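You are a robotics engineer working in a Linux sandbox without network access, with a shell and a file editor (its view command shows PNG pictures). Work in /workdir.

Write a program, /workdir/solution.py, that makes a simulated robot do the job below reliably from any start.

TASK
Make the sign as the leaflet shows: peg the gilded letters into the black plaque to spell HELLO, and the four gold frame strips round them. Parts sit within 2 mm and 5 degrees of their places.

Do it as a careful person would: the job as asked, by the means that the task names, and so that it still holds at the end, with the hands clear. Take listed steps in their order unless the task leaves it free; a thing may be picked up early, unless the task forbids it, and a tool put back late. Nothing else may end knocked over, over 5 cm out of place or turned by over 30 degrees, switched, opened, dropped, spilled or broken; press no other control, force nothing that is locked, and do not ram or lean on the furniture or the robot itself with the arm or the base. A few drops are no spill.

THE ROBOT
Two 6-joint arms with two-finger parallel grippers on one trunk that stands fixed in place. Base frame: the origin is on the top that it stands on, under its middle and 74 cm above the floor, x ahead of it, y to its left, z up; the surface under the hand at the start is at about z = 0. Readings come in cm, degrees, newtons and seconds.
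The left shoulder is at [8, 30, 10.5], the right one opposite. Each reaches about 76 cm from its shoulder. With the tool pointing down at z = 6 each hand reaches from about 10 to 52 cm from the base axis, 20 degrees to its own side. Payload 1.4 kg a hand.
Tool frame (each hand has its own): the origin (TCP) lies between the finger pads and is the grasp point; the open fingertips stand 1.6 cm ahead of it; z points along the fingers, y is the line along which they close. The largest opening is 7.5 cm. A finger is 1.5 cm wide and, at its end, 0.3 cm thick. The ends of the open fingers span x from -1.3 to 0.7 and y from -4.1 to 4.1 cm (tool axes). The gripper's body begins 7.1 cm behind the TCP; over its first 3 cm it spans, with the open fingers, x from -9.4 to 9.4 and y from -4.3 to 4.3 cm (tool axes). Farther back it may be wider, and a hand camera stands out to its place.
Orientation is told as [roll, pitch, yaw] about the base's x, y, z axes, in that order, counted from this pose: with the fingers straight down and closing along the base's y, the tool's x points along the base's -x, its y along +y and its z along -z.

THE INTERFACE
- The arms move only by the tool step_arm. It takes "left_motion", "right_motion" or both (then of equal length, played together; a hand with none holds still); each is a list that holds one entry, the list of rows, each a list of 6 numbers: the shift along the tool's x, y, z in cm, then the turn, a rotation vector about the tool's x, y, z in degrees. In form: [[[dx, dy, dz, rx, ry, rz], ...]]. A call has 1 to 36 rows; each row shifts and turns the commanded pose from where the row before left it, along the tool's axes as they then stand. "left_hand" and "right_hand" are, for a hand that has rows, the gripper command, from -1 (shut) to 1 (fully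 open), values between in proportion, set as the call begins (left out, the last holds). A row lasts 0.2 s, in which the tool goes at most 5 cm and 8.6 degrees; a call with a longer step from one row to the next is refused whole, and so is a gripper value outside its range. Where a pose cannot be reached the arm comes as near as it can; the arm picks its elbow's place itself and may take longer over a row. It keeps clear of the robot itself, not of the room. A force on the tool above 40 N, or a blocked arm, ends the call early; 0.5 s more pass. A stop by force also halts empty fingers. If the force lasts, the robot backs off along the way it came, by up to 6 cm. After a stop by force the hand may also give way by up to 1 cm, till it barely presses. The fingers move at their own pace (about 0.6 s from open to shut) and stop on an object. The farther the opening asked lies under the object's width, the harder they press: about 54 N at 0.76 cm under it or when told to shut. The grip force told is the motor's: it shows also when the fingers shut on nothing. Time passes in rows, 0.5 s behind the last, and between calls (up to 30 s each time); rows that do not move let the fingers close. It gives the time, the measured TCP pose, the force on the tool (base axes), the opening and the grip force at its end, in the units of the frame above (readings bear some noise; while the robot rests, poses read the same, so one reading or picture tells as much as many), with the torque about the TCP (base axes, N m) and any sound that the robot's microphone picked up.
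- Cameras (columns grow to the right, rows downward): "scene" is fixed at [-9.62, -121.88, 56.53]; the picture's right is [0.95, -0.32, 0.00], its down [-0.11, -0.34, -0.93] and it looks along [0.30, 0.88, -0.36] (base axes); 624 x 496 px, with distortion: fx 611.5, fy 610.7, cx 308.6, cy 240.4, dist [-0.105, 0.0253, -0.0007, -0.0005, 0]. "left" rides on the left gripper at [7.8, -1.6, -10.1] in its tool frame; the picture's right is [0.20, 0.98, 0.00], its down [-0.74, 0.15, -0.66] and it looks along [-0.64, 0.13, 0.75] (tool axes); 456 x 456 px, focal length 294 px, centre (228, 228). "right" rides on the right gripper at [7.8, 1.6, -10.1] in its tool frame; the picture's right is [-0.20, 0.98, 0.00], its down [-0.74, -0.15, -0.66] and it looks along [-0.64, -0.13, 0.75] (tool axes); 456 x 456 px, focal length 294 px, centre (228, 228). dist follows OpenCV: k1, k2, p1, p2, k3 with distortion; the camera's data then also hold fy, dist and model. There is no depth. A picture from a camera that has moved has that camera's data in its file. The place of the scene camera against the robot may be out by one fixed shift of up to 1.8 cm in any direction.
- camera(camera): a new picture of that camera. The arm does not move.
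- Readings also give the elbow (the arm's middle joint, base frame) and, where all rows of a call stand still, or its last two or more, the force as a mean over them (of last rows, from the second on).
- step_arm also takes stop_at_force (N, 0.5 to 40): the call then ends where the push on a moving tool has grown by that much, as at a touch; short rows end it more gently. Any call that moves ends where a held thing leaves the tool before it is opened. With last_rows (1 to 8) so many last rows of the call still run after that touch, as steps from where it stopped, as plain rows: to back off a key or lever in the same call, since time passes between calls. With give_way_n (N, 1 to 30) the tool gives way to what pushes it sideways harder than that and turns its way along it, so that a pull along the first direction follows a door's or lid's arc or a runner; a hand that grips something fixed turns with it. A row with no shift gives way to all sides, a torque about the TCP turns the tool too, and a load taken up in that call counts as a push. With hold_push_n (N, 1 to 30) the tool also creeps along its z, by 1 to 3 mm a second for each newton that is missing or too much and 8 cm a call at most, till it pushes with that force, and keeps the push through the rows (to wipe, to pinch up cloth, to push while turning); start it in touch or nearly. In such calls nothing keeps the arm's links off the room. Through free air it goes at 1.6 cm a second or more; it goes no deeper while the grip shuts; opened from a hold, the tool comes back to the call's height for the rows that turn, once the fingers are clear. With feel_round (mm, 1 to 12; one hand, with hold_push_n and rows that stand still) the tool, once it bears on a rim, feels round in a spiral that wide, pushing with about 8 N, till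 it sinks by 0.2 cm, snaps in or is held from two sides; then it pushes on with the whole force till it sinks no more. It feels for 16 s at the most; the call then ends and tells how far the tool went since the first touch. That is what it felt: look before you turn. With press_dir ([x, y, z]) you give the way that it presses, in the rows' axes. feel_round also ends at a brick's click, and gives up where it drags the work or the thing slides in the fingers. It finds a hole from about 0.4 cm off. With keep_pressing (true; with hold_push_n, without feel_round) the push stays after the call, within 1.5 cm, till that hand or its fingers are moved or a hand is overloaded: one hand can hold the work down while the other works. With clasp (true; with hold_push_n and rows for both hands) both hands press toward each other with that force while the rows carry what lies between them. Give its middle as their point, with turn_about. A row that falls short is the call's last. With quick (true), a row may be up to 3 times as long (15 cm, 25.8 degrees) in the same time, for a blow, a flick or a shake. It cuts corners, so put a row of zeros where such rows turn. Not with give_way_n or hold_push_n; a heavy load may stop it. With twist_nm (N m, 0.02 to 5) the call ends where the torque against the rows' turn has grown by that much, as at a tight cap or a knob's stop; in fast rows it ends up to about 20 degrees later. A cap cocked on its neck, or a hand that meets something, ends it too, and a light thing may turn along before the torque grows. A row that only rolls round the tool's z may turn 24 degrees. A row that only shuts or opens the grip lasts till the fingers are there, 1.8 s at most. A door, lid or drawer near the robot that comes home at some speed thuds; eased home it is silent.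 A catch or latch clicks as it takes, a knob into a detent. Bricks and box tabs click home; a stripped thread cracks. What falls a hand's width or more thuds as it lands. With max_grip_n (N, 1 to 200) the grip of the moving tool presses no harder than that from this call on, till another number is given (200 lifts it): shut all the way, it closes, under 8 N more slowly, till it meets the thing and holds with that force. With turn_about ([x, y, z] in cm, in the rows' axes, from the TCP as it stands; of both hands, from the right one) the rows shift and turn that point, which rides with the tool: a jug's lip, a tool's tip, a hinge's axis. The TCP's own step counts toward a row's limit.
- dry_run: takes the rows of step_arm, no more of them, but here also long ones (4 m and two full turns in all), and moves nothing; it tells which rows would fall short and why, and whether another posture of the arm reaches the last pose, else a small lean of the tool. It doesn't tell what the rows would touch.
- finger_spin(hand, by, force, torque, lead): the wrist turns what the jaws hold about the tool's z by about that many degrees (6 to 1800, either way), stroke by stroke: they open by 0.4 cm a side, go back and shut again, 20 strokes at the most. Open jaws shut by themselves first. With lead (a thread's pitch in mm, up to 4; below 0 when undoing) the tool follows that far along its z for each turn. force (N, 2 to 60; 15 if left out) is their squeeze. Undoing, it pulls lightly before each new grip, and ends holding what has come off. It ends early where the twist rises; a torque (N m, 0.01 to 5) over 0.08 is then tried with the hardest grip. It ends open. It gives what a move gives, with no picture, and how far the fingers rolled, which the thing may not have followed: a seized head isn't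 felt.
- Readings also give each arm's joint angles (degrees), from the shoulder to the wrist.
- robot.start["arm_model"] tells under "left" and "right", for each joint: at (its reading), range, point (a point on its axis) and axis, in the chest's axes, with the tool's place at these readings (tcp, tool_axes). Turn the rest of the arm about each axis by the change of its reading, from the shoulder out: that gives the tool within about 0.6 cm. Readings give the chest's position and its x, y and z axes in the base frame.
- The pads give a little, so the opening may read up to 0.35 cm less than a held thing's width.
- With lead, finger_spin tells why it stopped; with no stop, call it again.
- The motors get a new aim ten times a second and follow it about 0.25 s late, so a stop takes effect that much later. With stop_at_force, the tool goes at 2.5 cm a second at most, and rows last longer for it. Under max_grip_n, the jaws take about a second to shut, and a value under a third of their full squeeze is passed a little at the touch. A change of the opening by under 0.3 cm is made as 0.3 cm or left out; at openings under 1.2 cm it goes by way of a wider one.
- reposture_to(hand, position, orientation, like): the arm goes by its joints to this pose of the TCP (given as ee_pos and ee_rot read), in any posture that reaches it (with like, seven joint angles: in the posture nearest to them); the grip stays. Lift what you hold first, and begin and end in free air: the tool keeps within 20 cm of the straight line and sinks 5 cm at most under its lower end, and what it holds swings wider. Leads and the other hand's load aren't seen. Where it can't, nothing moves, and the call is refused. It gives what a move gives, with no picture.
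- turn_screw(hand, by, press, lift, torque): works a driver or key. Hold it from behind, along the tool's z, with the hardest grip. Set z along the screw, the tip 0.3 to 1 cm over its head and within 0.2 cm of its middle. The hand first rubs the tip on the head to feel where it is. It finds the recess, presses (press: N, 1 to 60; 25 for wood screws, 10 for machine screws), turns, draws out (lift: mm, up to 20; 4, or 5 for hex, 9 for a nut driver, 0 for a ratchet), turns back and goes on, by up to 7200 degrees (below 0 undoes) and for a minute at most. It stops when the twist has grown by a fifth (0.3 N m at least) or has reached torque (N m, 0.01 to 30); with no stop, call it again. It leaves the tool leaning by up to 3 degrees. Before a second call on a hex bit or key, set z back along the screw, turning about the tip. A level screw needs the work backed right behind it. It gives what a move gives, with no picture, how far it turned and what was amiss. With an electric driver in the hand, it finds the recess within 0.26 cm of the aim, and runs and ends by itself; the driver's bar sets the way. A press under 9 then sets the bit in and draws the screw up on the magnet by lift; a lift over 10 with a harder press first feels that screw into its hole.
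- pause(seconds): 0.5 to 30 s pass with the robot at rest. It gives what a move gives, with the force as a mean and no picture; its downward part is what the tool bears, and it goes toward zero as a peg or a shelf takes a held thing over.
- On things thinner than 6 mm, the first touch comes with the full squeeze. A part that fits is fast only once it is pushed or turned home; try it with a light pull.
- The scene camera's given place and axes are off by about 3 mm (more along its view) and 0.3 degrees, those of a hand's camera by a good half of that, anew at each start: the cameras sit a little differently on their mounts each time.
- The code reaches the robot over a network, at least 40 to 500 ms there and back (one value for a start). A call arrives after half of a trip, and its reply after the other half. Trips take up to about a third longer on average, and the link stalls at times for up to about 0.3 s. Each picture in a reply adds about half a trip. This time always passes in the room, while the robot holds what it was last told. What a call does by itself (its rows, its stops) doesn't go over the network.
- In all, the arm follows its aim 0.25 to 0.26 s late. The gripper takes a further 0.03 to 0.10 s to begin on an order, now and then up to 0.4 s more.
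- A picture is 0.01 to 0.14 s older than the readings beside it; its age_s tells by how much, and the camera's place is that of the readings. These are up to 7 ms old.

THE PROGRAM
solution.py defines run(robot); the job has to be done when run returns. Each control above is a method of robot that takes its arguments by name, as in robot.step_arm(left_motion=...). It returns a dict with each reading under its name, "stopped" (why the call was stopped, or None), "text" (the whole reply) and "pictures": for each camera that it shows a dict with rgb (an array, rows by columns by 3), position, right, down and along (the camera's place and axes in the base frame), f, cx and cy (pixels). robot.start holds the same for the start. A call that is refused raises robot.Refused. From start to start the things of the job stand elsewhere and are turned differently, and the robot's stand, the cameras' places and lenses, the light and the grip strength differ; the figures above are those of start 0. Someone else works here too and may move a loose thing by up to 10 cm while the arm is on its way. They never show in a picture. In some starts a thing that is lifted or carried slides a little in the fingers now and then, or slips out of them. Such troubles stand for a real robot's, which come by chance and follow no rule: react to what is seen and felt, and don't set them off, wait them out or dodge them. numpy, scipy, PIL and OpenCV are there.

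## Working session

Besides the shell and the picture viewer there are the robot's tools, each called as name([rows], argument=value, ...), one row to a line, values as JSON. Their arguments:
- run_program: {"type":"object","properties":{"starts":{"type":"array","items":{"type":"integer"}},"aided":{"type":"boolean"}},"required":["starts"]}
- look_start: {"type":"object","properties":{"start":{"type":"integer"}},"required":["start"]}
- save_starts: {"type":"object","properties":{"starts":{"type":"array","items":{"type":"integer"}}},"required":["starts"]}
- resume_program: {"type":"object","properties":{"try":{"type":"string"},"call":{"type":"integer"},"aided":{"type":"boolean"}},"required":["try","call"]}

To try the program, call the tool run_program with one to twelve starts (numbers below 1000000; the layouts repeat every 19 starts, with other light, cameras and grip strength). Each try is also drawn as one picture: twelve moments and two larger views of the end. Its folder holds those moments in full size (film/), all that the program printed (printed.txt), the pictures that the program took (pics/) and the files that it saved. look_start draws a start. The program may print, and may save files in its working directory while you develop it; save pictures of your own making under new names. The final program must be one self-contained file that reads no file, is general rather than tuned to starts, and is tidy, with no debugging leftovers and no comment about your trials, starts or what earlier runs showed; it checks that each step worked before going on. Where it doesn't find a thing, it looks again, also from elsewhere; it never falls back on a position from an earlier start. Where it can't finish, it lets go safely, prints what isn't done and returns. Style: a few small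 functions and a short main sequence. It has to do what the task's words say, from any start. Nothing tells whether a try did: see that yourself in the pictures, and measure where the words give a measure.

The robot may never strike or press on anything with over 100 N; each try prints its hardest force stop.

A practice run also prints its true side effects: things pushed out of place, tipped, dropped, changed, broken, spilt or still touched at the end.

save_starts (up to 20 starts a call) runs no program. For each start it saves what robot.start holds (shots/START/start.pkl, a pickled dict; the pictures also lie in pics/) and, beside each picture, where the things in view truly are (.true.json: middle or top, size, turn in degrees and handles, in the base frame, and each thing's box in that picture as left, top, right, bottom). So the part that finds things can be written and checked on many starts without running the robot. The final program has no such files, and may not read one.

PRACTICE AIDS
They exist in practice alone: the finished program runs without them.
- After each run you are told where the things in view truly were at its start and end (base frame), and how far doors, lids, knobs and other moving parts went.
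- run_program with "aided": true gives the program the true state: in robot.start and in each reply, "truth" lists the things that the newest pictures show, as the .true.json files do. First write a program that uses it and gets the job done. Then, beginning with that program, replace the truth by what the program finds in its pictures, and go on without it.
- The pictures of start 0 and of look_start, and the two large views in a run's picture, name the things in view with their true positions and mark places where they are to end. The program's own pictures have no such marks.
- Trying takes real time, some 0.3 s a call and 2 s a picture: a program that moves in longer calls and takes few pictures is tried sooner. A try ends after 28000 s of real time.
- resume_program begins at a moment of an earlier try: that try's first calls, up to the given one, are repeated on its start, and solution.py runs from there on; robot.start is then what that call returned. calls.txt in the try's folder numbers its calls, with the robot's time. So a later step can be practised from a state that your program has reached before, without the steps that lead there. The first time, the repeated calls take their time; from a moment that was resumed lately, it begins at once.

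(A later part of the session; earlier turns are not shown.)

```bash
cd /workdir; cat src/a_geometry.py src/b_shapes.py src/c_arm.py
```

```text
"""Peg the letters of HELLO and the four frame strips into the black plaque.

Both arms are first calibrated on the plaque's holes. Each loose part is then measured by fitting its
model to hand-camera pictures, picked up, passed from hand to hand where it lies the wrong way up or
out of reach of its place, pegged in and checked. Lengths are in cm and angles in degrees.
"""
import collections
import contextlib
import copy
import functools
import itertools

import cv2
import numpy as np
from scipy.optimize import least_squares
from scipy.spatial.transform import Rotation

# ---------------------------------------------------------------------------------------- geometry

X, Y, Z = np.eye(3)
norm = np.linalg.norm
RANDOM = np.random.default_rng(0)


class Setback(Exception):
    """A step did not work, so the part has to be looked at afresh."""


def rot(vector):
    vector = np.array(vector, float)
    return Rotation.from_rotvec(vector.reshape(-1, 3), degrees=True).as_matrix().reshape(vector.shape + (3,))


def rotvec(T):
    R = np.asarray(T)[..., :3, :3]
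    return Rotation.from_matrix(R.reshape(-1, 3, 3)).as_rotvec(degrees=True).reshape(R.shape[:-1])


def pose(R=np.eye(3), p=(0, 0, 0)):
    T = np.zeros(np.broadcast_shapes(np.shape(R)[:-2], np.shape(p)[:-1]) + (4, 4))
    T[..., :3, :3], T[..., :3, 3], T[..., 3, 3] = R, p, 1
    return T


def shift(p):
    return pose(p=p)


def over(T, height):
    return shift(height * Z) @ T


def twist(x):
    """The pose made of a shift x[:3] and a rotation vector x[3:]."""
    x = np.asarray(x, float)
    return pose(rot(x[..., 3:]), x[..., :3])


def untwist(T):
    return np.concatenate([T[..., :3, 3], rotvec(T)], -1)


def inv(T):
    R = np.swapaxes(T[..., :3, :3], -1, -2)
    return pose(R, -(R @ T[..., :3, 3:])[..., 0])


def apply(T, points):
    return np.asarray(points, float) @ np.swapaxes(T[..., :3, :3], -1, -2) + T[..., None, :3, 3]


def at(T, point):
    return T[..., :3, :3] @ np.asarray(point, float) + T[..., :3, 3]


def unit(v):
    return v / np.maximum(norm(v, axis=-1, keepdims=True), 1e-9)


def angle(a, b):
    return np.degrees(np.arccos(np.clip((unit(a) * unit(b)).sum(-1), -1, 1)))


def grid(*axes):
    return np.stack(np.meshgrid(*axes, indexing="ij"), -1).reshape(-1, len(axes)).astype(float)


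def span(low, high, step):
    return np.linspace(low, high, int(np.ceil((high - low) / step - 1e-6)) + 1)


def box_distance(points, low, high):
    outside = np.maximum(np.asarray(low, points.dtype) - points, points - np.asarray(high, points.dtype))
    x, y, z = np.moveaxis(np.maximum(outside, 0), -1, 0)
    deepest = np.maximum(np.maximum(outside[..., 0], outside[..., 1]), outside[..., 2])
    return np.sqrt(x * x + y * y + z * z) + np.minimum(deepest, 0)


def box_points(low, high, step):
    points = grid(*[span(a, b, step) for a, b in zip(low, high)])
    return points[box_distance(points, low, high) > -1e-6]


def orientations(step):
    """Rotations spread evenly, about `step` degrees apart."""
    count = int(41253 / step ** 2)
    k = np.arange(count) + 0.5
    turns = [(a, b, c) for a, b in zip(137.508 * k, np.degrees(np.arccos(1 - 2 * k / count)))
             for c in np.arange(0, 360, step)]
    return Rotation.from_euler("ZYZ", turns, degrees=True).as_matrix()


# ------------------------------------------------------------------------------------------- parts
# A part's frame lies in its underside, x along the word and z up; the plaque's lies in its top.

THICK, PEG_LENGTH, PEG_RADIUS, HOLE_RADIUS = 1.4, 0.8, 0.28, 0.33
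LETTER_PEGS = [(-1.25, 1.95), (1.25, -1.95)]
HALF_TURN = pose(rot(180 * Z))


def rectangle(x0, y0, x1, y1):
    return [(x0, y0), (x1, y0), (x1, y1), (x0, y1)]


def arc(centre, radius, start, stop, count):
    turns = np.radians(np.linspace(start, stop, count))
    return [(centre[0] + radius * np.cos(t), centre[1] + radius * np.sin(t)) for t in turns]


def circle(centre, radius):
    return arc(centre, radius, 0, 330, 12)


def prism_edges(loop, low, high, step):
    """Samples along the edges of an extruded outline: point, tangent, left and right face normal."""
    loop = np.c_[loop, np.zeros(len(loop))]
    sides = np.roll(loop, -1, 0) - loop
    normals = np.cross(unit(sides), Z)
    rows = []
    for corner, side, normal, before in zip(loop, sides, normals, np.roll(normals, 1, 0)):
        rise = (high - low) * Z
        for start, along, left, right in ((corner + high * Z, side, Z, normal), (corner + low * Z, side, normal, -Z),
                                          (corner + low * Z, rise, before, normal)):
            count = max(1, round(norm(along) / step))
            rows += [(start + along * (k + 0.5) / count, unit(along), left, right) for k in range(count)]
    return np.array(rows)


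class Prism:
    """A convex outline extruded along z."""

    def __init__(self, outline, low, high):
        flat = np.c_[outline, np.zeros(len(outline))]
        normals = np.cross(unit(np.roll(flat, -1, 0) - flat), Z)
        self.corners = np.vstack([flat + low * Z, flat + high * Z])
        self.normals = np.vstack([normals, Z, -Z])
        self.offsets = np.r_[(normals * flat).sum(1), high, -low]

    def moved(self, T):
        other = copy.copy(self)
        other.corners, other.normals = apply(T, self.corners), self.normals @ T[:3, :3].T
        other.offsets = self.offsets + other.normals @ T[:3, 3]
        return other

    def distance(self, points):
        return (points @ self.normals.T - self.offsets).max(-1)

    def hides(self, points, eye):
        """Whether the prism stands between each point and the eye."""
        gap = self.offsets - 0.01 - points @ self.normals.T
        rate = (eye - points) @ self.normals.T
        reach = gap / np.where(np.abs(rate) < 1e-9, 1e-9, rate)
        return np.where(rate < 0, reach, 0).max(1) < np.where(rate < 0, 1, reach).min(1)


class Shape:
    """A flat part: its outlines, the same cut into convex pieces, its pegs and where to pinch it.

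    A pinch is (x, y, closing axis, width); the first `firm` of them are good for pegging the part in.
    """

    def __init__(self, colour, loops, pieces, pegs, pinches=(), firm=0, symmetric=False, heights=(0, THICK)):
        self.colour, self.pinches, self.firm = colour, pinches, firm
        self.twins = [pose(), HALF_TURN] if symmetric else [pose()]
        self.pegs = np.array([(x, y, -PEG_LENGTH) for x, y in pegs])
        self.body = [Prism(piece, *heights) for piece in pieces]
        self.dowels = [Prism(circle(peg, PEG_RADIUS), -PEG_LENGTH, 0) for peg in pegs]
        self.corners = np.vstack([prism.corners for prism in self.body + self.dowels])
        self.length = np.ptp(self.corners, axis=0).max()
        self.middle = np.mean(heights) * Z
        self.edges = np.vstack([prism_edges(loop, *heights, 0.25 if self.length < 20 else 0.4) for loop in loops]
                               + [prism_edges(circle(peg, PEG_RADIUS), -PEG_LENGTH, 0, 0.25) for peg in pegs])
        self.patches, self.areas = self.surface(loops, *heights)
        self.skin = np.vstack([self.edges[::2, 0], self.corners[::2]])

    def distance(self, points):
        return np.min([prism.distance(points) for prism in self.body + self.dowels], 0)

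    def surface(self, loops, low, high):
        """Small patches that make up the body's faces: their middles, and their normals times their areas."""
        cells = grid(*[span(a + 0.28, b - 0.28, 0.65) for a, b in zip(self.corners.min(0), self.corners.max(0))][:2])
        cells = np.c_[cells, np.full(len(cells), (low + high) / 2)]
        cells = cells[self.distance(cells) < 0] * (1, 1, 0)
        area = sum(cv2.contourArea(np.float32(loop), True) for loop in loops) / len(cells)
        rows = [(cell + z * Z, area * way * Z) for cell in cells for z, way in ((low, -1), (high, 1))]
        for loop in loops:
            for a, b in zip(np.c_[loop, np.zeros(len(loop))], np.roll(np.c_[loop, np.zeros(len(loop))], -1, 0)):
                count = int(norm(b - a) / 0.7) + 1
                rows += [(a + (b - a) * (k + 0.5) / count + (low + part * (high - low)) * Z,
                          np.cross(b - a, Z) * (high - low) / 2 / count) for k in range(count) for part in (0.25, 0.75)]
        return np.moveaxis(np.float32(rows), 1, 0)


def letter_h():
    half = [(-1.8, -2.5), (-0.7, -2.5), (-0.7, -0.55), (0.7, -0.55), (0.7, -2.5), (1.8, -2.5)]
    pieces = [rectangle(-1.8, -2.5, -0.7, 2.5), rectangle(0.7, -2.5, 1.8, 2.5), rectangle(-1, -0.55, 1, 0.55)]
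    pinches = [(0, 0, X, 3.6), (-1.25, 0, Y, 5), (1.25, 0, Y, 5), (0, 1.7, X, 3.6), (0, -1.7, X, 3.6),
               (1.25, 1.7, Z, THICK), (-1.25, -1.7, Z, THICK), (1.25, 0, Z, THICK), (-1.25, 0, Z, THICK)]
    return Shape("magenta", [half + [(-x, -y) for x, y in half]], pieces, LETTER_PEGS, pinches, 3, True)


def letter_e():
    half = [(-1.8, -2.5), (1.8, -2.5), (1.8, -1.4), (-0.7, -1.4), (-0.7, -0.55), (1.2, -0.55)]
    pieces = [rectangle(-1.8, -2.5, -0.7, 2.5), rectangle(-1.8, -2.5, 1.8, -1.4), rectangle(-1.8, 1.4, 1.8, 2.5),
              rectangle(-1.8, -0.55, 1.2, 0.55)]
    pinches = [(0, 0, Y, 5), (-1.1, 0, Y, 5), (1.1, 0, Y, 5), (0, 1.95, X, 3.6), (0, -1.95, X, 3.6),
               (1.1, 1.95, Z, THICK), (-1.25, -1.8, Z, THICK), (-1.25, 0, Z, THICK)]
    return Shape("magenta", [half + [(x, -y) for x, y in half[::-1]]], pieces, LETTER_PEGS, pinches, 3)


def letter_l():
    loop = [(-1.8, -2.5), (1.8, -2.5), (1.8, -1.4), (-0.7, -1.4), (-0.7, 2.5), (-1.8, 2.5)]
    pieces = [rectangle(-1.8, -2.5, -0.7, 2.5), rectangle(-1.8, -2.5, 1.8, -1.4)]
    pinches = [(-1.25, 0.5, X, 1.1), (-1.25, 0, Y, 5), (-1.25, 1.7, X, 1.1), (1.1, -1.95, Y, 1.1),
               (0, -1.95, X, 3.6), (-1.25, -1.8, Z, THICK), (-1.25, 0, Z, THICK)]
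    return Shape("magenta", [loop], pieces, LETTER_PEGS, pinches, 2)


def letter_o():
    half = arc((1, 1.7), 0.8, 0, 90, 5) + arc((-1, 1.7), 0.8, 90, 180, 5)
    cap = half + [(-1.8, 1.4), (1.8, 1.4)]
    pieces = [cap, [(-x, -y) for x, y in cap], rectangle(-1.8, -1.7, -0.7, 1.7), rectangle(0.7, -1.7, 1.8, 1.7)]
    loops = [half + [(-x, -y) for x, y in half], rectangle(-0.7, -1.4, 0.7, 1.4)[::-1]]
    pinches = [(0, 0, Y, 5), (0, 0, X, 3.6), (0, 1.2, X, 3.6), (0, -1.2, X, 3.6),
               (0.4, 1.95, Z, THICK), (-0.4, -1.95, Z, THICK), (1.25, 0, Z, THICK), (-1.25, 0, Z, THICK)]
    return Shape("magenta", loops, pieces, LETTER_PEGS, pinches, 2, True)


def strip(half, peg, firm, other):
    """A mitred strip with its long side toward +y; it is pinched at the `firm` and `other` places.

    Its edges are rounded, so it looks a shade slimmer than it is.
    """
    loop = [(1.21 - half, -0.58), (half - 1.21, -0.58), (half - 0.05, 0.58), (0.05 - half, 0.58)]
    pinches = [(x, 0, Y, 1.2) for x in firm + other]
    pinches += [(x, 0, Z, THICK) for x in firm + other if abs(abs(x) - peg) > 1.3]
    return Shape("gold", [loop], [loop], [(-peg, 0), (peg, 0)], pinches, len(firm), heights=(0.02, THICK - 0.02))


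SHAPES = {"H": letter_h(), "E": letter_e(), "L": letter_l(), "O": letter_o(),
          "long strip": strip(14.95, 12, [0], [-3.5, 3.5, -7, 7]),
          "short strip": strip(5.55, 2.2, [0], [-2, 2, -3.7, 3.7])}
SEATS = [(name, shift((4.8 * (k - 2), 0, 0))) for k, name in enumerate("HELLO")]
SEATS += [(name, pose(rot(turn * Z)) @ shift(out * Y))
          for name, out, turns in (("long strip", 5, (0, 180)), ("short strip", 14.4, (90, 270))) for turn in turns]
HOLES = np.vstack([apply(seat, SHAPES[name].pegs) * (1, 1, 0) for name, seat in SEATS])
PLAQUE = Shape("black", [rectangle(-15, -5.6, 15, 5.6)], [rectangle(-15, -5.6, 15, 5.6)], [], heights=(-1.3, 0))
PLAQUE_TOP = 2.4


class Part:
    """A letter or strip: its pose, its pose in the tool's frame while held, and its seat once pegged in."""

    def __init__(self, name, T):
        self.name, self.shape, self.pose = name, SHAPES[name], T
        self.in_hand = self.width = self.seat = None

    def hulls(self):
        return [apply(self.pose, prism.corners) for prism in self.shape.body + self.shape.dowels]

    def distance(self, points):
        return self.shape.distance(apply(inv(self.pose), points))


def sign_shape(parts):
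    """The plaque with the rims of its holes and the parts that are pegged into it, as one shape."""
    sign = copy.copy(PLAQUE)
    rims = np.vstack([prism_edges(circle(hole, HOLE_RADIUS)[::-1], -1, 0, 9)[::3] for hole in HOLES])
    edges = [PLAQUE.edges, rims]
    for part in parts:
        if part.seat is not None:
            edges.append(part.shape.edges @ part.seat[:3, :3].T + np.outer([1, 0, 0, 0], part.seat[:3, 3]))
            sign.body = sign.body + [prism.moved(part.seat) for prism in part.shape.body]
    sign.edges = np.vstack(edges)
    return sign


# -------------------------------------------------------------------------------------------- arms
# Joints: base yaw, shoulder, elbow, wrist pitch, wrist yaw and roll. A side is 1 (left) or -1 (right).

LINKS = [((0, 0, 0), Z), ((2, 0, 10.5), Y), ((0, 0, 26.4), Y), ((-6, 0, 24.5), Y), ((0, 0, 7.4), X), ((0, 0, 0), Z)]
TCP = np.array([4.4, 0, 16.62])
LIMITS = np.array([[-125, 125], [-70, 110], [22, 170], [-88, 88], [-80, 80], [-118, 118]], float)
WEIGHTS = [(1, (0, 0, 13), 14), (2, (-4, 0, 13), 10), (3, (0, 0, 5), 4.5), (4, (0, 0, 3), 4), (5, (0, 0, 7), 6)]
FINGERS_DOWN = np.diag([-1.0, 1, -1])
OPEN = 7.5
# Sections of a finger along the tool's z: z, back x, front x and thickness.
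FINGER = np.array([(-7, -9.4, 1, 3.2), (-5, -6, 1, 2.8), (-3, -3.3, 0.9, 1.6), (-1, -1.7, 0.75, 0.8),
                   (0, -1.1, 0.7, 0.55), (1.5, -0.55, 0.6, 0.3)])
FINGERTIP = np.array([0.67, 0.16, 1.47])


def link_frames(side, q):
    """The frames of the six links and of the tool."""
    q = np.asarray(q, float)
    frames = [shift((6, 30 * side, 0))]
    for k, (origin, axis) in enumerate(LINKS):
        frames.append(frames[-1] @ pose(rot(q[..., k, None] * axis), origin))
    return frames[1:] + [frames[-1] @ shift(TCP)]


def solve_joints(side, T):
    """The elbow-up joint angles for tool poses; out of reach they break the elbow's limit."""
    R = T[..., :3, :3]
    x, y, z = np.moveaxis(at(T, -TCP) - (6, 30 * side, 10.5), -1, 0)
    yaw = np.arctan2(y, x)
    c, s = np.cos(yaw), np.sin(yaw)
    swing = np.arcsin(np.clip(s * R[..., 0, 2] - c * R[..., 1, 2], -1, 1))
    pitch = (np.arctan2(c * R[..., 0, 2] + s * R[..., 1, 2], R[..., 2, 2]) + 1) % (2 * np.pi) - 1
    out, up = np.hypot(x, y) - 2 - 7.4 * np.sin(pitch), z - 7.4 * np.cos(pitch)
    upper, fore = 26.4, np.hypot(6, 24.5)
    bend = np.arccos(np.clip((out ** 2 + up ** 2 - upper ** 2 - fore ** 2) / (2 * upper * fore), -1, 1))
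    shoulder = np.arctan2(out, up) - np.arctan2(fore * np.sin(bend), upper + fore * np.cos(bend))
    elbow = bend + np.arctan2(6, 24.5)
    across = np.stack([c * np.cos(pitch), s * np.cos(pitch), -np.sin(pitch)], -1)
    roll = np.arctan2(-(across * R[..., 1]).sum(-1), (across * R[..., 0]).sum(-1))
    return np.degrees(np.stack([yaw, shoulder, elbow, pitch - shoulder - elbow, swing, roll], -1))


def joint_margin(q):
    return np.minimum(q - LIMITS[:, 0], LIMITS[:, 1] - q).min(-1)


def within_limits(q, margin):
    return np.clip(q, LIMITS[:, 0] + margin, LIMITS[:, 1] - margin)


def joint_loads(q):
    """Roughly the torque that the arm's weight puts on each joint, in N m."""
    frames = link_frames(1, q)
    return np.stack([sum(np.cross(at(frames[k], centre) - frames[j][..., :3, 3], -weight * Z / 100)
                         * (frames[j][..., :3, :3] @ axis) for k, centre, weight in WEIGHTS if k >= j).sum(-1)
                     for j, (_, axis) in enumerate(LINKS)], -1)


def hand_boxes(side):
    """The rail, the wrist, the camera's stalk and the camera, in the tool's frame."""
    y = -1.8 * side
    return [((-9.6, -5.2, -10.5), (1, 5.2, -6.8)), ((-9.4, -3.2, -21), (-1.2, 3.2, -10)),
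            ((-2, y - 0.8, -12.6), (8, y + 1.6, -10.4)), ((6.8, y - 1.8, -13.4), (11, y + 1.8, -9.4))]


def finger_section(z):
    return [np.interp(z, FINGER[:, 0], column) for column in FINGER.T[1:]]


def finger_points(width, coarse=1):
    rows = []
    for z in (1.5, 1, 0.5, 0, -0.6, -1.3, -2, -3, -4, -5, -6, -7)[::coarse]:
        back, front, thick = finger_section(z)
        rows += [(x, sign * (width / 2 + t), z) for x in span(back, front, coarse * max(0.6, -z / 2))
                 for t in (0, thick) for sign in (-1, 1)]
    return np.array(rows)


def finger_hulls(width):
    """The corners of the fingers' convex pieces, the two tips last."""
    return np.array([[(x, sign * (width / 2 + t), z) for z, back, front, thick in FINGER[k:k + 2]
                      for x in (back, front) for t in (0, thick)] for k in range(len(FINGER) - 1) for sign in (-1, 1)])


@functools.cache
def hand_points(side, width, coarse=1):
    boxes = [box_points(*box, 2.5 + coarse) for box in hand_boxes(side)]
    return np.vstack([finger_points(width, coarse)] + boxes)


def finger_distance(points, width):
    x, y, z = np.moveaxis(points, -1, 0)
    back, front, thick = finger_section(z)
    out = np.abs(y) - width / 2
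    gaps = np.array([np.maximum(0.8 * (back - x), x - front), np.maximum(-out, 0.9 * (out - thick)),
                     np.maximum(z - 1.5, -7 - z)])
    return norm(np.maximum(gaps, 0), axis=0) + np.minimum(gaps.max(0), 0)


def body_distance(points, side):
    return np.min([box_distance(points, *box) for box in hand_boxes(side)], 0)


def arm_balls(side, q):
    """Balls round the links behind the hand: their centres, and their radii."""
    frames = link_frames(side, q)
    balls = [(0, (0, 0, 3), 4.7), (1, (0, 0, 0), 4.7), (1, (0, 0, 6), 4), (1, (0, 0, 12), 3.6), (1, (0, 0, 19), 4),
             (2, (0, 0, 0), 5.5), (2, (-5, 0, 5), 4.5), (2, (-6, 0, 11), 3.5), (2, (-6, 0, 17), 3.5),
             (3, (0, 0, 0), 4.5), (3, (-6.5, 0, 6.5), 4.6), (4, (0, 0, 0), 4)]
    return np.stack([at(frames[k], centre) for k, centre, _ in balls], -2), np.array([r for _, _, r in balls])
```

```bash
cd /workdir; cat src/d_vision.py src/e_robot.py
```

```text
# ------------------------------------------------------------------------------------------ vision


def ramp(value, low, high):
    return np.clip((value - low) / (high - low), 0, 1).astype(np.float32)


def colour_ratios(rgb):
    """log(red / green) and log(green / blue) of each pixel."""
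    return -np.diff(np.log(cv2.GaussianBlur(rgb.astype(np.float32), (0, 0), 0.8) + 8), axis=2)


def white_point(rgb):
    """The colour ratios of the grey table and walls."""
    ratios = colour_ratios(rgb)
    grey = (np.abs(ratios) < (0.17, 0.27)).all(2) & (rgb[..., 1] > 70) & (rgb.max(2) < 250)
    return np.median(ratios[grey], 0)


def lookup(image, pixels):
    """The image's values at an array of pixel positions."""
    where = pixels.reshape(-1, pixels.shape[-2], 2).astype(np.float32)
    values = cv2.remap(image, where, None, cv2.INTER_LINEAR, borderMode=cv2.BORDER_REPLICATE)
    return values.reshape(pixels.shape[:-1] + image.shape[2:])


class View:
    """A hand-camera picture, with where its camera stood and what each pixel looks like."""

    def __init__(self, picture, camera, tool, width, white):
        self.rgb, self.camera, self.tool = picture["rgb"], camera, tool
        self.focal, self.centre = picture["f"], np.array([picture["cx"], picture["cy"]]) - 0.5
        self.image = self.rgb.astype(np.float32)
        red, yellow = np.moveaxis(colour_ratios(self.rgb) - white, 2, 0)
        gilt = yellow - 1.5 * red
        self.maps = {"magenta": ramp(red - yellow, 0.25, 0.75) * ramp(red, 0.1, 0.2),
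                     "gold": ramp(gilt, 0.12, 0.3) * ramp(yellow, 0.25, 0.4),
                     "peg": ramp(red, 0.1, 0.2) * ramp(-gilt, -0.04, 0.04) * ramp(yellow - red, -0.45, -0.2),
                     "black": ramp(-red, -0.12, -0.04) * ramp(-self.image[..., 1], -115, -85)}
        self.glare = ramp(self.image.min(2), 215, 235) * ramp(self.image.max(2), 245, 252)
        self.free = np.zeros(self.rgb.shape[:2], np.float32)
        self.free[3:335, 3:-3] = 1
        self.paint(self.free, apply(tool, finger_hulls(width)), 0, 3)

    def votes(self, colour):
        """What each pixel says for or against a part of that colour; glare says little."""
        return (np.maximum(self.maps[colour], 0.3 * self.glare) - 0.4) * self.free

    def project(self, points):
        local = (np.asarray(points, float) - self.camera[:3, 3]) @ self.camera[:3, :3]
        return local[..., :2] / np.maximum(local[..., 2:], 0.5) * self.focal + self.centre

    def rays(self, pixels):
        flat = (np.asarray(pixels, float) - self.centre) / self.focal
        return unit(np.concatenate([flat, np.ones_like(flat[..., :1])], -1)) @ self.camera[:3, :3].T

    def on_level(self, pixels, height):
        """Where the pixels' rays meet a level plane."""
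        rays = self.rays(pixels)
        return self.camera[:3, 3] + rays * (height - self.camera[2, 3]) / np.minimum(rays[..., 2:], -0.05)

    def paint(self, image, hulls, value, margin=0):
        """Fills the outline of each convex set of points."""
        for hull in hulls:
            if (hull - self.camera[:3, 3]).dot(self.camera[:3, 2]).min() > 0.5:
                outline = cv2.convexHull(np.round(self.project(hull) * 16).astype(np.int32))
                cv2.fillConvexPoly(image, outline, value, cv2.LINE_8, 4)
                if margin:
                    cv2.polylines(image, [outline], True, value, 2 * margin, cv2.LINE_8, 4)
        return image

    def without(self, hulls, margin=3):
        """The same view with these convex things masked out."""
        view = copy.copy(self)
        view.free = self.paint(self.free.copy(), hulls, 0, margin)
        return view


def visible_edges(shape, T, view):
    """Edge samples in sight: place, pixel, pixel normal, and the step in the part's colour across them."""
    point, tangent, left, right = np.moveaxis(shape.edges, 1, 0)
    eye = at(inv(T), view.camera[:3, 3])
    sight = unit(eye - point)
    facing = np.stack([(left * sight).sum(1), (right * sight).sum(1)], 1)
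    creased = (left * right).sum(1) < 0.8
    keep = (facing.max(1) > 0) & (creased | (facing.min(1) < 0)) & (np.abs((tangent * sight).sum(1)) < 0.97)
    for prism in shape.body + shape.dowels:
        keep &= ~prism.hides(point, eye)
    place = apply(T, point)
    pixel = view.project(place)
    keep &= lookup(view.free, pixel) > 0.99
    along = unit(view.project(apply(T, point + 0.01 * tangent)) - pixel)
    step = np.diff(ramp(facing, 0.05, 0.3), axis=1)[:, 0] * (point[:, 2] > -1e-6)
    return place[keep], pixel[keep], (along[:, ::-1] * (-1, 1))[keep], step[keep]


def edge_offsets(view, colour, pixel, normal, step, spread):
    """How far off along its normal each edge shows, how clearly, and how the brightness steps across it.

    A wide spread searches the part's colour map, a narrow one the picture itself.
    """
    offsets = np.arange(-np.ceil(2.5 * spread) - 1.5, np.ceil(2.5 * spread) + 2, 1.0 if spread > 2 else 0.5)
    line = pixel[:, None] + offsets[:, None] * normal[:, None]
    beside = (normal[:, ::-1] * (-1, 1))[:, None]
    if spread > 2:
        strength = np.maximum(np.gradient(lookup(view.maps[colour], line), axis=1) * step[:, None], 0) * 3
        contrast = 0 * strength
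    else:
        profile = np.mean([lookup(view.image, line + k * beside) for k in (-1.5, 0, 1.5)], 0)
        change, both = profile[:, 3:] - profile[:, :-3], profile[:, 3:] + profile[:, :-3]
        strength = np.maximum(norm(change, axis=2) - 3, 0) / (25 + 0.25 * profile.mean((1, 2))[:, None])
        contrast = (change ** 3 / (both + 10)).sum(2) / ((change ** 2).sum(2) + 1)
        offsets, line = offsets[1:-2] + 0.25, line[:, 1:-2]
    strength = strength * lookup(view.free, line)
    padded = np.pad(strength, ((0, 0), (1, 1)), constant_values=np.inf)
    peaks = (strength > padded[:, :-2]) & (strength >= padded[:, 2:])
    merit = np.where(peaks, np.tanh(strength), 0) * np.exp(-0.5 * (offsets / spread) ** 2)
    rows, best = np.arange(len(pixel)), np.clip(merit.argmax(1), 1, len(offsets) - 2)
    before, top, after = (strength[rows, best + k] for k in (-1, 0, 1))
    fraction = np.clip(0.5 * (after - before) / np.maximum(2 * top - before - after, 1e-6), -0.5, 0.5)
    return offsets[best] + fraction * (offsets[1] - offsets[0]), merit.max(1), contrast[rows, best]


SWELL = 1.2  # Blur makes the bright side of an edge swell by this many pixels times the contrast.
FINE, WIDE = (2, 2, 1.5, 1.2, 1, 1), (6, 4, 3, 2, 1.5, 1.2, 1, 1)
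Fit = collections.namedtuple("Fit", "pose clarity evidence showing")


def fit_pose(shape, T, views, spreads=WIDE, frame=None, slack=(3, 3, 3, 40, 40, 40), drift=1):
    """Moves a model onto its edges in the views, each of which may be off by `drift` pixels against the others.

    `slack` is how far the pose may be expected to be off, along and about the axes of `frame`.
    """
    frame = shift(at(T, shape.middle)) if frame is None else frame
    start, views, total = T, [copy.copy(view) for view in views], np.zeros(6 + 2 * len(views))
    prior = np.diag(np.r_[slack, [drift if len(views) > 1 else 1e-3] * 2 * len(views)] ** -2.0)
    for spread in spreads:
        matrix, vector, merits = prior.copy(), -prior @ total, [np.zeros(1)]
        for k, view in enumerate(views):
            place, pixel, normal, step = visible_edges(shape, T, view)
            if len(place) < 6:
                continue
            offset, merit, contrast = edge_offsets(view, shape.colour, pixel, normal, step, spread)
            offset = offset + SWELL * contrast
            moved = apply(frame @ twist(np.eye(6) * 1e-3) @ inv(frame), place)
            slope = np.zeros((len(total), len(place)))
            slope[:6], slope[6 + 2 * k:8 + 2 * k] = ((view.project(moved) - pixel) * normal).sum(2) * 1e3, normal.T
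            weighted = slope * merit / spread ** 2
            matrix, vector = matrix + weighted @ slope.T, vector + weighted @ offset
            merits.append(merit)
        change = np.linalg.solve(matrix, vector)
        total = np.r_[untwist(twist(change[:6]) @ twist(total[:6])), total[6:] + change[6:]]
        T = frame @ twist(total[:6]) @ inv(frame) @ start
        for view, pixels in zip(views, change[6:].reshape(-1, 2)):
            view.centre = view.centre + pixels
    merits, (agreement, showing) = np.concatenate(merits), colour_match(shape, T, views)
    return Fit(T, merits.mean(), np.array([(merits - 0.25).sum(), agreement]), showing)


def best_shift(shape, T, view, shifts):
    """The pose, shifted so that the model's edges lie on the strongest edges of the picture."""
    place, _, normal, _ = visible_edges(shape, T, view)
    if len(place) == 0:
        return T
    pixels = view.project(place + shifts[:, None])
    steps = norm(lookup(view.image, pixels + normal) - lookup(view.image, pixels - normal), axis=2)
    return shift(shifts[np.tanh(steps / 30).sum(1).argmax()]) @ T


def sure(fit, margin=0):
    return fit.clarity > 0.3 + margin and fit.showing > 0.55 + margin


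def colour_match(shape, T, views):
    """How far the colours bear a pose out, in square cm, and the share of the body that shows its colour."""
    score = seen = expected = 0.0
    for view in views:
        body, pegs = ([apply(T, prism.corners) for prism in prisms] for prisms in (shape.body, shape.dowels))
        eye = at(inv(T), view.camera[:3, 3])
        labels = np.zeros(view.free.shape, np.uint8)
        for hulls, label in [(pegs, 2), (body, 1)][::1 if eye[2] > 0 else -1]:
            view.paint(labels, hulls, label)
        labels[view.free < 1] = 0
        own = view.votes(shape.colour)[labels == 1]
        wood = np.minimum(view.maps["peg"][labels == 2], 1 - view.maps[shape.colour][labels == 2])
        score += (own.sum() + 2 * (wood - 0.5).sum()) * (norm(eye) / view.focal) ** 2
        seen, expected = seen + (own + 0.4).sum(), expected + (1 - 0.5 * view.glare[labels == 1]).sum()
    return score, seen / max(expected, 150)


def rough_scores(shape, poses, views, maps):
    """For many poses at once, the votes of the pixels that the part would cover."""
    total = 0
    for view, votes in zip(views, maps):
        local = (inv(view.camera) @ poses).astype(np.float32)
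        x, y, z = np.moveaxis(local[:, :3, :3] @ shape.patches.T + local[:, :3, 3:], 1, 0)
        facing = np.maximum(unit(inv(local)[:, :3, 3]).astype(np.float32) @ shape.areas.T, 0)
        pixels = np.stack([x, y], -1) * (view.focal / z[..., None]) + view.centre.astype(np.float32)
        total = total + (lookup(votes, pixels) * facing).sum(1)
    return total


def search(shape, poses, views, keep, axes):
    """The best few unlike poses that trial and error makes of these, turning them about the given axes."""
    maps = [cv2.GaussianBlur(view.votes(shape.colour), (0, 0), 2) for view in views]
    spread = np.r_[0.3, 0.3, 0.3, np.multiply(axes, 45 / shape.length)]
    for count, step in ((12, 1), (6, 0.7), (3, 0.5), (2, 0.35), (2, 0.25), (1, 0)):
        poses = poses[np.argsort(-rough_scores(shape, poses, views, maps))[:60 * keep]]
        poses = poses[unlike(shape, poses, count * keep)]
        moves = RANDOM.normal(0, step, (len(poses), 24, 6)) * spread
        moves[:, 0] = 0
        if step:
            poses = (poses[:, None] @ twist(moves)).reshape(-1, 4, 4)
    return poses


def unlike(shape, poses, count):
    """The places in the list of the first poses that are not turned much like an earlier one."""
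    chosen, fresh = [], np.ones(len(poses), bool)
    while fresh.any() and len(chosen) < count:
        chosen.append(fresh.argmax())
        for twin in shape.twins:
            fresh &= (poses[:, :3, :3] * (poses[chosen[-1]] @ twin)[:3, :3]).sum((1, 2)) < 2.75
    return chosen


# ------------------------------------------------------------------------------------------- robot

FRICTION = np.array([0.06, 0.15, 0.14, 0.45, 0.6, 0.57])
# How far an arm may differ from its drawing: base pose, joint zeros, sag per N m and camera mount.
DOUBT = np.repeat([0.7, 0.5, 2, 0.5, 0.15, 0.3, 0.2], [3, 3, 6, 4, 2, 1, 3])


def between(start, goal, count):
    """Poses along the straight way from one pose to another, without the first."""
    parts = np.arange(1, count + 1)[:, None] / count
    return pose(start[:3, :3] @ rot(parts * rotvec(inv(start) @ goal)), start[:3, 3] + parts * (goal - start)[:3, 3])


class Arm:
    """One arm: what its motors read, where that truly puts the hand, and its moves."""

    def __init__(self, robot, name, side):
        self.robot, self.name, self.side = robot, name, side
        self.errors, self.load = np.zeros(len(DOUBT)), None
        self.read(robot.start)
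        self.command = self.joints
        picture = robot.start["pictures"][name]
        axes = np.transpose([picture[key] for key in ("right", "down", "along")])
        self.mount = inv(self.tool()) @ pose(rot(rotvec(axes)), picture["position"])
        self.white = white_point(picture["rgb"])

    def read(self, reply):
        turn = Rotation.from_euler("xyz", reply[self.name + "_ee_rot"], degrees=True).as_matrix()
        self.joints = solve_joints(self.side, pose(turn @ FINGERS_DOWN, reply[self.name + "_ee_pos"]))
        self.width, self.squeeze = reply[self.name + "_grip_width"], reply[self.name + "_grasp_force"]
        self.force = np.array(reply[self.name + "_force"])
        if self.load:
            self.load.pose = self.tool() @ self.load.in_hand

    def slack(self, q):
        return self.errors[6:12] + joint_loads(q) * np.r_[0, self.errors[12:16], 0]

    def tool(self, q=None):
        """The tool's true pose at these joint readings, or at the present ones."""
        q = self.joints if q is None else q
        return twist(self.errors[:6]) @ link_frames(self.side, q + self.slack(q))[-1]

    def camera(self):
        """The camera's true pose in the tool's frame."""
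        return self.mount @ twist(self.errors[16:])

    def joints_for(self, T):
        """The joint readings at which the tool truly has this pose."""
        q = solve_joints(self.side, inv(twist(self.errors[:6])) @ T)
        return q - self.slack(q - self.slack(q))

    def attainable(self, T):
        """The pose, with the fingers leaning outward as far as the wrist's limit demands."""
        across = unit(np.cross(T[:3, 3] - (6, 30 * self.side, 0), Z))
        leaned = pose(rot(np.c_[0:30] * across) @ T[:3, :3], T[:3, 3])
        return leaned[np.argmax(joint_margin(self.joints_for(leaned)) > 0.5)]

    def look(self):
        picture, tool = self.robot.camera(camera=self.name)["pictures"][self.name], self.tool()
        return View(picture, tool @ self.camera(), tool, self.width, self.white)

    def play(self, path, **options):
        """Commands a row for each joint position; returns why the move was cut short, if it was.

        Rows are relative, so the command is kept track of, and corrected by where free moves end.
        """
        tools, expected = link_frames(self.side, np.vstack([self.command, path]))[-1], self.joints
        rows = untwist(inv(tools[:-1]) @ tools[1:])
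        for k in range(0, len(rows), 36):
            try:
                reply = self.robot.step_arm(**{self.name + "_motion": [rows[k:k + 36].tolist()]}, **options)
            except self.robot.Refused as refusal:
                raise Setback(str(refusal)) from refusal
            self.read(reply)
            if reply["stopped"] or "hold_push_n" in options:
                self.command = self.joints
                return reply["stopped"]
        for q in path:
            expected = np.clip(expected, q - FRICTION, q + FRICTION)
        self.command = path[-1] + (0 if options else 0.5) * (self.joints - expected)

    def sweep(self, corners):
        """Moves through joint positions, at a pace that suits the load."""
        corners = np.vstack([self.command] + corners)
        fine = np.vstack([np.linspace(a, b, 100, endpoint=False) for a, b in zip(corners, corners[1:])] + [corners[-1]])
        tools = link_frames(self.side, fine)[-1]
        steps = untwist(inv(tools[:-1]) @ tools[1:])
        rows = np.max([norm(steps[:, :3], axis=1) / 4, norm(steps[:, 3:], axis=1) / 7.5,
                       np.abs(np.diff(fine, axis=0)).max(1) / 9], 0) * (1.3 if self.load else 1)
        clock = np.r_[0, np.cumsum(rows)]
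        count = int(clock[-1]) + 2
        ticks = np.r_[np.arange(count - 1) + 0.5, count - 1, count - 1] * clock[-1] / (count - 1)
        return self.play(np.transpose([np.interp(ticks, clock, column) for column in fine.T]))

    def glide(self, goal, step=1.0, **options):
        """Moves the tool in a straight line, leading each joint by its friction."""
        gap = untwist(inv(self.tool()) @ goal)
        count = int(max(norm(gap[:3]), norm(gap[3:]) / 4) / step) + 1
        path = self.joints_for(between(self.tool(), goal, count))
        leads = [self.command - self.joints]
        for change in np.diff(np.vstack([self.joints, path]), axis=0):
            way = np.sign(change)
            lead = way * np.clip(way * leads[-1], 0.8 * FRICTION, FRICTION + 0.6)
            leads.append(np.where(np.abs(change) > 0.06 / count, lead, leads[-1]))
        return self.play((path + leads[1:])[np.r_[:count, -1]], **options)

    def ease_down(self, goal, aside):
        """Comes down on a pose, each joint arriving from the same side every time so that its play is taken up."""
        path = self.joints_for(shift([aside + 0.9 * Z] * 3 + [aside + 0.5 * Z, aside / 2 + 0.2 * Z, 0 * Z, 0 * Z]) @ goal)
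        way = np.where(path[-1] - path[0] > -0.1, 1, -1)
        return self.play(path + way * FRICTION * np.c_[[0, -3, 0, 1, 1, 1, 1]])

    def settle(self, goal, points=((0, 0, 0), (3, 0, 0), (0, 3, 0)), tolerance=0.06):
        """Nudges the tool until these points of it are where the goal has them."""
        for _ in range(6):
            if norm(apply(self.tool(), points) - apply(goal, points), axis=1).max() < tolerance:
                break
            self.glide(goal)

    def open_to(self, width):
        self.play([self.command], **{self.name + "_hand": float(np.clip(2 * width / OPEN - 1, -1, 1))})

    def points(self, width=None):
        """Points on the hand and on what it holds, in the tool's frame."""
        points = hand_points(self.side, round(width or self.width, 1), 3)
        return np.vstack([points, apply(self.load.in_hand, self.load.shape.skin[::3])]) if self.load else points

    def hulls(self):
        """The corners of the convex pieces of the hand."""
        boxes = [grid(*np.transpose(box)) for box in hand_boxes(self.side)]
        return [apply(self.tool(), hull) for hull in [*boxes, *finger_hulls(self.width)]]

    def masked(self, view, part):
        """Another camera's view, without the places at which this hand hides the part."""
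        points = apply(part.pose, np.vstack([part.shape.skin, part.shape.patches]))
        lines = points[:, None] + unit(view.camera[:3, 3] - points)[:, None] * np.c_[0:14:0.35]
        local = apply(inv(self.tool()), lines)
        hidden = (np.minimum(finger_distance(local, self.width), body_distance(local, self.side)) < 0.1).any(1)
        return view.without(points[hidden, None] + grid(*[[-0.25, 0.25]] * 3), 2)

    def distance(self, points):
        """How far points are from this arm and what it holds."""
        frame = inv(self.tool())
        local = apply(frame, points.reshape(-1, 3)).astype(np.float32)
        centres, radii = arm_balls(self.side, self.joints + self.errors[6:12])
        gaps = [norm(local - np.float32(centre), axis=1) - radius for centre, radius in zip(apply(frame, centres), radii)]
        gaps += [body_distance(local, self.side), finger_distance(local, self.width)]
        if self.load:
            gaps.append(self.load.shape.distance(apply(inv(self.load.in_hand), local)))
        return np.min(gaps, 0).reshape(points.shape[:-1])
```

```bash
cd /workdir; cat src/f_room.py src/g_calibration.py
```

```text
# -------------------------------------------------------------------------------------------- room

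LOOKS = orientations(8)
HEADROOM, LIFT = 7.0, 3.0
# The project board with its blocks and rails, in the frame of the plaque where it first lies.
BOARD = [((-36, -7.4, -3), (36, 18.6, -1.3)), ((-34, -3, -3), (-20.8, 13.5, -0.3)),
         ((19.5, -3.9, -3), (25.5, 3.1, -0.3)), ((-8.4, 9, -3), (-7.6, 17, -0.3)), ((7.6, 9, -3), (8.4, 17, -0.3)),
         ((21, 7.25, -3), (30, 8.15, -0.3)), ((21, 14.25, -3), (30, 15.15, -0.3))]
LEAFLET = ((0, -21.5, 0), (20, 21.5, 31))
LEAFLET_LEAN = 29
TRUNK = [((-5, -5, 0), (5, 5, 10)), ((-30, -2.5, 0), (2.5, 2.5, 24)), ((-30, -2.5, 0), (-2, 2.5, 90))]


def boxes_distance(points, T, boxes):
    local = apply(inv(T), points.reshape(-1, 3)).astype(np.float32)
    return np.min([box_distance(local, *box) for box in boxes], 0).reshape(points.shape[:-1])


class Cell:
    """The two arms and what is known of the things round them."""

    def __init__(self, robot):
        self.arms = [Arm(robot, "left", 1), Arm(robot, "right", -1)]
        self.plaque = self.board = self.leaflet = self.in_work = None
        self.parts, self.setbacks = [], collections.Counter()

    def other(self, arm):
        return self.arms[arm is self.arms[0]]

    def missing(self):
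        """The names of the parts whose whereabouts are not known."""
        return collections.Counter(name for name, _ in SEATS) - collections.Counter(part.name for part in self.parts)

    def patience_used(self):
        """The number of setbacks at the present stage of the job."""
        return self.setbacks[sum(part.seat is not None for part in self.parts)]

    def whim(self, count=None):
        """Random costs, so that a plan that has failed is not made again and again."""
        return RANDOM.uniform(0, min(3 * self.patience_used(), 9), count)

    def tall_distance(self, points):
        """How far points are from the trunk and the leaflet, or from where the latter may stand."""
        trunk = boxes_distance(points, pose(), TRUNK)
        if self.leaflet is None:
            return np.minimum(trunk, 0.9 * (44 + 0.5 * points[..., 2] - points[..., 0]))
        return np.minimum(trunk, boxes_distance(points, self.leaflet, [LEAFLET]))

    def ground_distance(self, points):
        return np.minimum(np.minimum(points[..., 2], boxes_distance(points, self.board, BOARD)),
                          boxes_distance(points, self.plaque, [((-15, -5.6, -3), (15, 5.6, 0))]))

    def air_gap(self, arm, q, alone=False, headroom=HEADROOM, width=None):
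        """The clearance of the arm and its load on their way over the parts, at each joint position.

        `alone` supposes that the other arm gets out of the way.
        """
        points = arm.points(width)
        centres, radii = arm_balls(arm.side, q + arm.errors[6:12])
        points = np.concatenate([apply(arm.tool(q), points), centres[:, 5:]], 1)
        gaps = np.minimum(self.tall_distance(points), points[..., 2] - headroom + 2)
        shoulder = box_distance(points - (6, -30 * arm.side, 0), (-4, -4, 0), (4, 4, 25))
        gaps = np.minimum(gaps, shoulder if alone else self.other(arm).distance(points) - 1)
        gaps[:, 5 - len(radii):] -= radii[5:]
        own = norm(points[:, :5 - len(radii), None] - centres[:, None, :6], axis=3) - radii[:6]
        return np.minimum(np.minimum(gaps.min(1), own.min((1, 2))), joint_margin(q))

    def finger_room(self, arm, tool, width, part):
        """The room that the hand has to spare among the things on the table, other than that part."""
        local = np.vstack([hand_points(arm.side, width), finger_points(width) - 1.5 * Z])
        points = apply(tool, local)
        gaps = [self.ground_distance(points)] + [other.distance(points) - 0.1 for other in self.parts
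                                                 if other is not part and norm(other.pose[:3, 3] - tool[:3, 3]) < 30]
        return (np.min(gaps, 0) - 0.07 * (1.5 - local[:, 2])).min()

    def view_of(self, view, part=None):
        """The view without the known parts that stand in front of this one, or without all of them."""
        eye = view.camera[:3, 3]
        reach = part.distance(eye[None]) + 1 if part else np.inf
        return view.without([hull for other in self.parts if other is not part and other.distance(eye[None]) < reach
                             for hull in other.hulls()])


def overhead(arm, tool):
    """The joints for the tool raised till the hand and its load clear the parts, leaning where it has to."""
    q = within_limits(arm.joints_for(over(tool, np.arange(0, 20, 0.5)[:, None])), 2)
    return q[np.argmax(apply(arm.tool(q), arm.points())[..., 2].min(1) > HEADROOM)]


def withdraw(arm, way):
    """Moves the tool straight that way, then up clear of the parts."""
    clear = arm.attainable(shift(way) @ arm.tool())
    arm.glide(clear, 1.2)
    arm.sweep([overhead(arm, clear)])


def rise(arm):
    """Lifts a hand that is down among the parts."""
    if apply(arm.tool(), arm.points())[:, 2].min() < HEADROOM - 1.5:
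        withdraw(arm, LIFT * Z)


def route(cell, arm, goal):
    """The corners of a free way to a joint position, or None."""
    start = arm.joints
    need = min(2, cell.air_gap(arm, np.array([start, goal])).min() - 0.3)

    def free(a, b):
        path = np.linspace(a, b, int(np.abs(b - a).max() / 4) + 3)
        return all(cell.air_gap(arm, part).min() > need for part in (path[2::5], path))

    if free(start, goal):
        return [goal]
    reached = [[[start]], [[goal]]]
    backed = arm.joints_for(arm.tool(np.array([goal, start]))[:, None] @ shift(np.c_[[-6, -12]] * Z)).reshape(-1, 6)
    strays = start + (goal - start) * RANDOM.uniform(size=(200, 1)) + RANDOM.normal(0, np.c_[10:50:0.2], (200, 6))
    for via in within_limits(np.vstack([strays[:8], backed, strays[8:]]), 4):
        if cell.air_gap(arm, via[None])[0] < 2:
            continue
        links = [next((way + [via] for way in ways[:7] if free(way[-1], via)), None) for ways in reached]
        if all(links):
            return links[0][1:] + links[1][-2::-1]
        for ways, link in zip(reached, links):
            ways += [link] if link else []


def travel(cell, arm, goal):
    rise(arm)
    corners = route(cell, arm, goal)
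    if corners is None:
        raise Setback("there is no free way for the arm")
    stopped = arm.sweep(corners)
    if stopped:
        raise Setback(stopped)


def park(cell, arm):
    """Takes the hand out to its own side, clear of the work."""
    goal = arm.joints_for(pose(rot(60 * arm.side * Z) @ rot(-25 * Y) @ FINGERS_DOWN, (17, 49 * arm.side, 22)))
    if np.abs(goal - arm.joints).max() > 8:
        travel(cell, arm, goal)


def in_sight(cameras, points):
    """Which points each camera would show beyond its fingers."""
    x, y, z = np.moveaxis(apply(inv(cameras), points), -1, 0)
    return (np.abs(x) < 0.72 * z) & (y > -0.73 * z) & (y < -0.17 * z) & (z < 52)


def viewpoints(arm, points, distance):
    """Joint positions from which the camera has all the points in sight, and its way of looking from each."""
    camera = arm.camera()
    ray = camera[:3, :3] @ unit(np.array([0, -0.43, 1]))
    turns = rot(RANDOM.normal(0, 20, 3)) @ LOOKS
    turns = turns[turns[:, 2] @ ray < -0.45]
    aims = camera[:3, 3] + ray * distance * RANDOM.uniform(1, 1.2, (len(turns), 1))
    tools = pose(turns, np.mean(points, 0) - (turns @ aims[..., None])[..., 0])
    keep = in_sight(tools @ camera, points).all(1) & (joint_margin(solve_joints(arm.side, tools)) > 0)
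    q = arm.joints_for(tools[keep])
    return q[joint_margin(q) > 4], (turns[keep] @ ray)[joint_margin(q) > 4]


def look_from(cell, arm, options, costs):
    """Takes a picture from the cheapest of the joint positions that the arm can get to."""
    rise(arm)
    order = np.argsort(costs + 0.1 * np.abs(options - arm.joints).max(1))
    for k in range(0, len(order), 20):
        batch = options[order[k:k + 20]]
        for q in batch[cell.air_gap(arm, batch) > 2][:2]:
            corners = route(cell, arm, q)
            if corners and not arm.sweep(corners):
                return arm.look()
    raise Setback("there is no place to look from")


# ------------------------------------------------------------------------------------- calibration


def dark_spots(view):
    """The middles of the small dark patches on a dark ground."""
    grey = view.image.mean(2)
    ground = cv2.medianBlur(grey.astype(np.uint8), 21).astype(np.float32)
    depth = 1 - (cv2.GaussianBlur(grey, (0, 0), 0.7) + 3) / (ground + 3)
    _, _, stats, middles = cv2.connectedComponentsWithStats(((depth > 0.25) & (ground < 90)).astype(np.uint8))
    round_ = (stats[:, 4] > 5) & (stats[:, 4] < 250) & (stats[:, 2:4].max(1) < 2.5 * stats[:, 2:4].min(1))
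    black = cv2.blur(view.maps["black"], (13, 13))
    return middles[round_ & (lookup(view.free, middles) > 0.99) & (lookup(black, middles) > 0.35)]


def sight_plaque(view):
    """The plaque's pose as its holes show it, with the word running to the robot's right, or None."""
    spots = dark_spots(view)
    if not 8 < len(spots) < 60:
        return None
    places, best = view.on_level(spots, PLAQUE_TOP), (0, None)
    for turn in rot(np.arange(-180, 0, 2)[:, None] * Z):
        shifts = (places[:, None] - HOLES @ turn.T).astype(np.float32)
        trials = shifts[:, 2:8].reshape(-1, 3)
        votes = np.maximum(1 - norm(trials[:, None, None] - shifts, axis=3).min(1) / 1.2, 0).sum(1)
        if votes.max() > best[0]:
            best = votes.max(), pose(turn, trials[votes.argmax()])
    T = best[1]
    for reach in (12, 8, 5, 3, 1.5, 1):
        misses = norm(view.project(apply(T, HOLES))[:, None] - spots, axis=2)
        found = misses.min(1) < reach
        if found.sum() < 9 or reach < 2 and found[10:].sum() < 3:
            return None
        holes, pixels = HOLES[found], spots[misses.argmin(1)[found]]
        T = T @ twist(least_squares(lambda x: (view.project(apply(T @ twist(x), holes)) - pixels).ravel(),
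                                    np.zeros(6), loss="soft_l1").x)
    return T if angle(T[:3, 2], Z) < 12 else None


def fingertip_pixel(grey, guess):
    """The top of the dark fingertip that shows near the guessed pixel."""
    left, top = np.round(guess).astype(int) - (18, 16)
    patch = cv2.resize(grey[top:top + 40, left:left + 36], None, fx=4, fy=4, interpolation=cv2.INTER_CUBIC)
    dark = patch < (np.percentile(patch, 5) + np.median(patch[:40])) / 2
    count, labels = cv2.connectedComponents(dark.astype(np.uint8))
    rows, columns = np.nonzero(labels == np.bincount(labels[-1], minlength=count + 1)[1:].argmax() + 1)
    if len(rows) < 100:
        return guess
    return np.array([columns[rows < rows[6] + 16].mean(), rows[6]]) / 4 - 0.375 + (left, top)


def fit_arms(cell, sightings):
    """Finds the errors of both arms, and the plaque's place, that make all pictures of it agree."""
    data, first = [], cell.plaque
    for arm in cell.arms:
        joints, views, plaques = zip(*sightings[arm])
        tips = FINGERTIP * [[1, -1, 1], [1, 1, 1]] + np.outer([-0.5, 0.5], arm.width * Y)
        grey = np.percentile([view.image.max(2) for view in views], 75, axis=0).astype(np.float32)
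        pixels = np.array([fingertip_pixel(grey, p) for p in views[0].project(apply(views[0].tool, tips))])
        data.append((arm, np.array(joints), np.array(plaques), tips, (pixels - views[0].centre) / views[0].focal))

    def misfits(x):
        cell.plaque = first @ twist(np.r_[x[:2], 0, 0, 0, x[2]])
        rows = []
        for (arm, joints, plaques, tips, rays), errors in zip(data, x[3:].reshape(2, -1)):
            arm.errors = errors
            off = untwist(inv(cell.plaque) @ arm.tool(joints) @ arm.camera() @ plaques)
            local = apply(inv(arm.camera()), tips)
            rows += [(off / (0.05, 0.05, 0.06, 0.25, 0.15, 0.12)).ravel(), errors / DOUBT,
                     (local[:, :2] / local[:, 2:] - rays).ravel() / 0.0012]
        return np.concatenate(rows)

    start = np.concatenate([np.zeros(3)] + [arm.errors for arm in cell.arms])
    rough = least_squares(misfits, start, max_nfev=4).x
    misfits(least_squares(misfits, rough, loss="soft_l1", f_scale=2, max_nfev=10).x)


def level(T):
    return pose(rot(np.degrees(np.arctan2(T[1, 0], T[0, 0])) * Z), (T[0, 3], T[1, 3], PLAQUE_TOP))


def find_plaque(cell, arm):
    for centre in grid([28, 20, 38], [0, 12, -12]):
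        area = grid([-6, 6], [-16, 16], [PLAQUE_TOP]) + np.r_[centre, 0]
        options, sights = viewpoints(arm, area, 34)
        found = sight_plaque(look_from(cell, arm, options, angle(sights, -Z)))
        if found is not None:
            return level(found)
    raise Setback("the plaque is nowhere to be seen")


def sight_plaque_often(cell, arm, count):
    """Pictures of the plaque from unlike postures: joints, view and the plaque in the camera's frame."""
    sightings, tried = [], [arm.joints]
    while len(sightings) < count:
        if len(tried) > 3 * count:
            raise Setback("the plaque's holes do not show")
        holes = HOLES[HOLES[:, 0] * (len(tried) % 3 - 1) > -4]
        options, sights = viewpoints(arm, apply(cell.plaque, holes), RANDOM.uniform(22, 30))
        novelty = norm(options[:, None] - np.array(tried), axis=2).min(1)
        view = look_from(cell, arm, options, 2 * np.maximum(angle(sights, -Z) - 45, 0) - 0.3 * novelty)
        tried.append(arm.joints)
        found = sight_plaque(view)
        if found is not None:
            sightings.append((arm.joints, view, inv(view.camera) @ found))
    return sightings


def calibrate(cell):
    sightings = {}
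    for arm in cell.arms:
        park(cell, cell.other(arm))
        if cell.plaque is None:
            cell.plaque = find_plaque(cell, arm)
        sightings[arm] = sight_plaque_often(cell, arm, 13)
    fit_arms(cell, sightings)
    cell.board = cell.plaque
```

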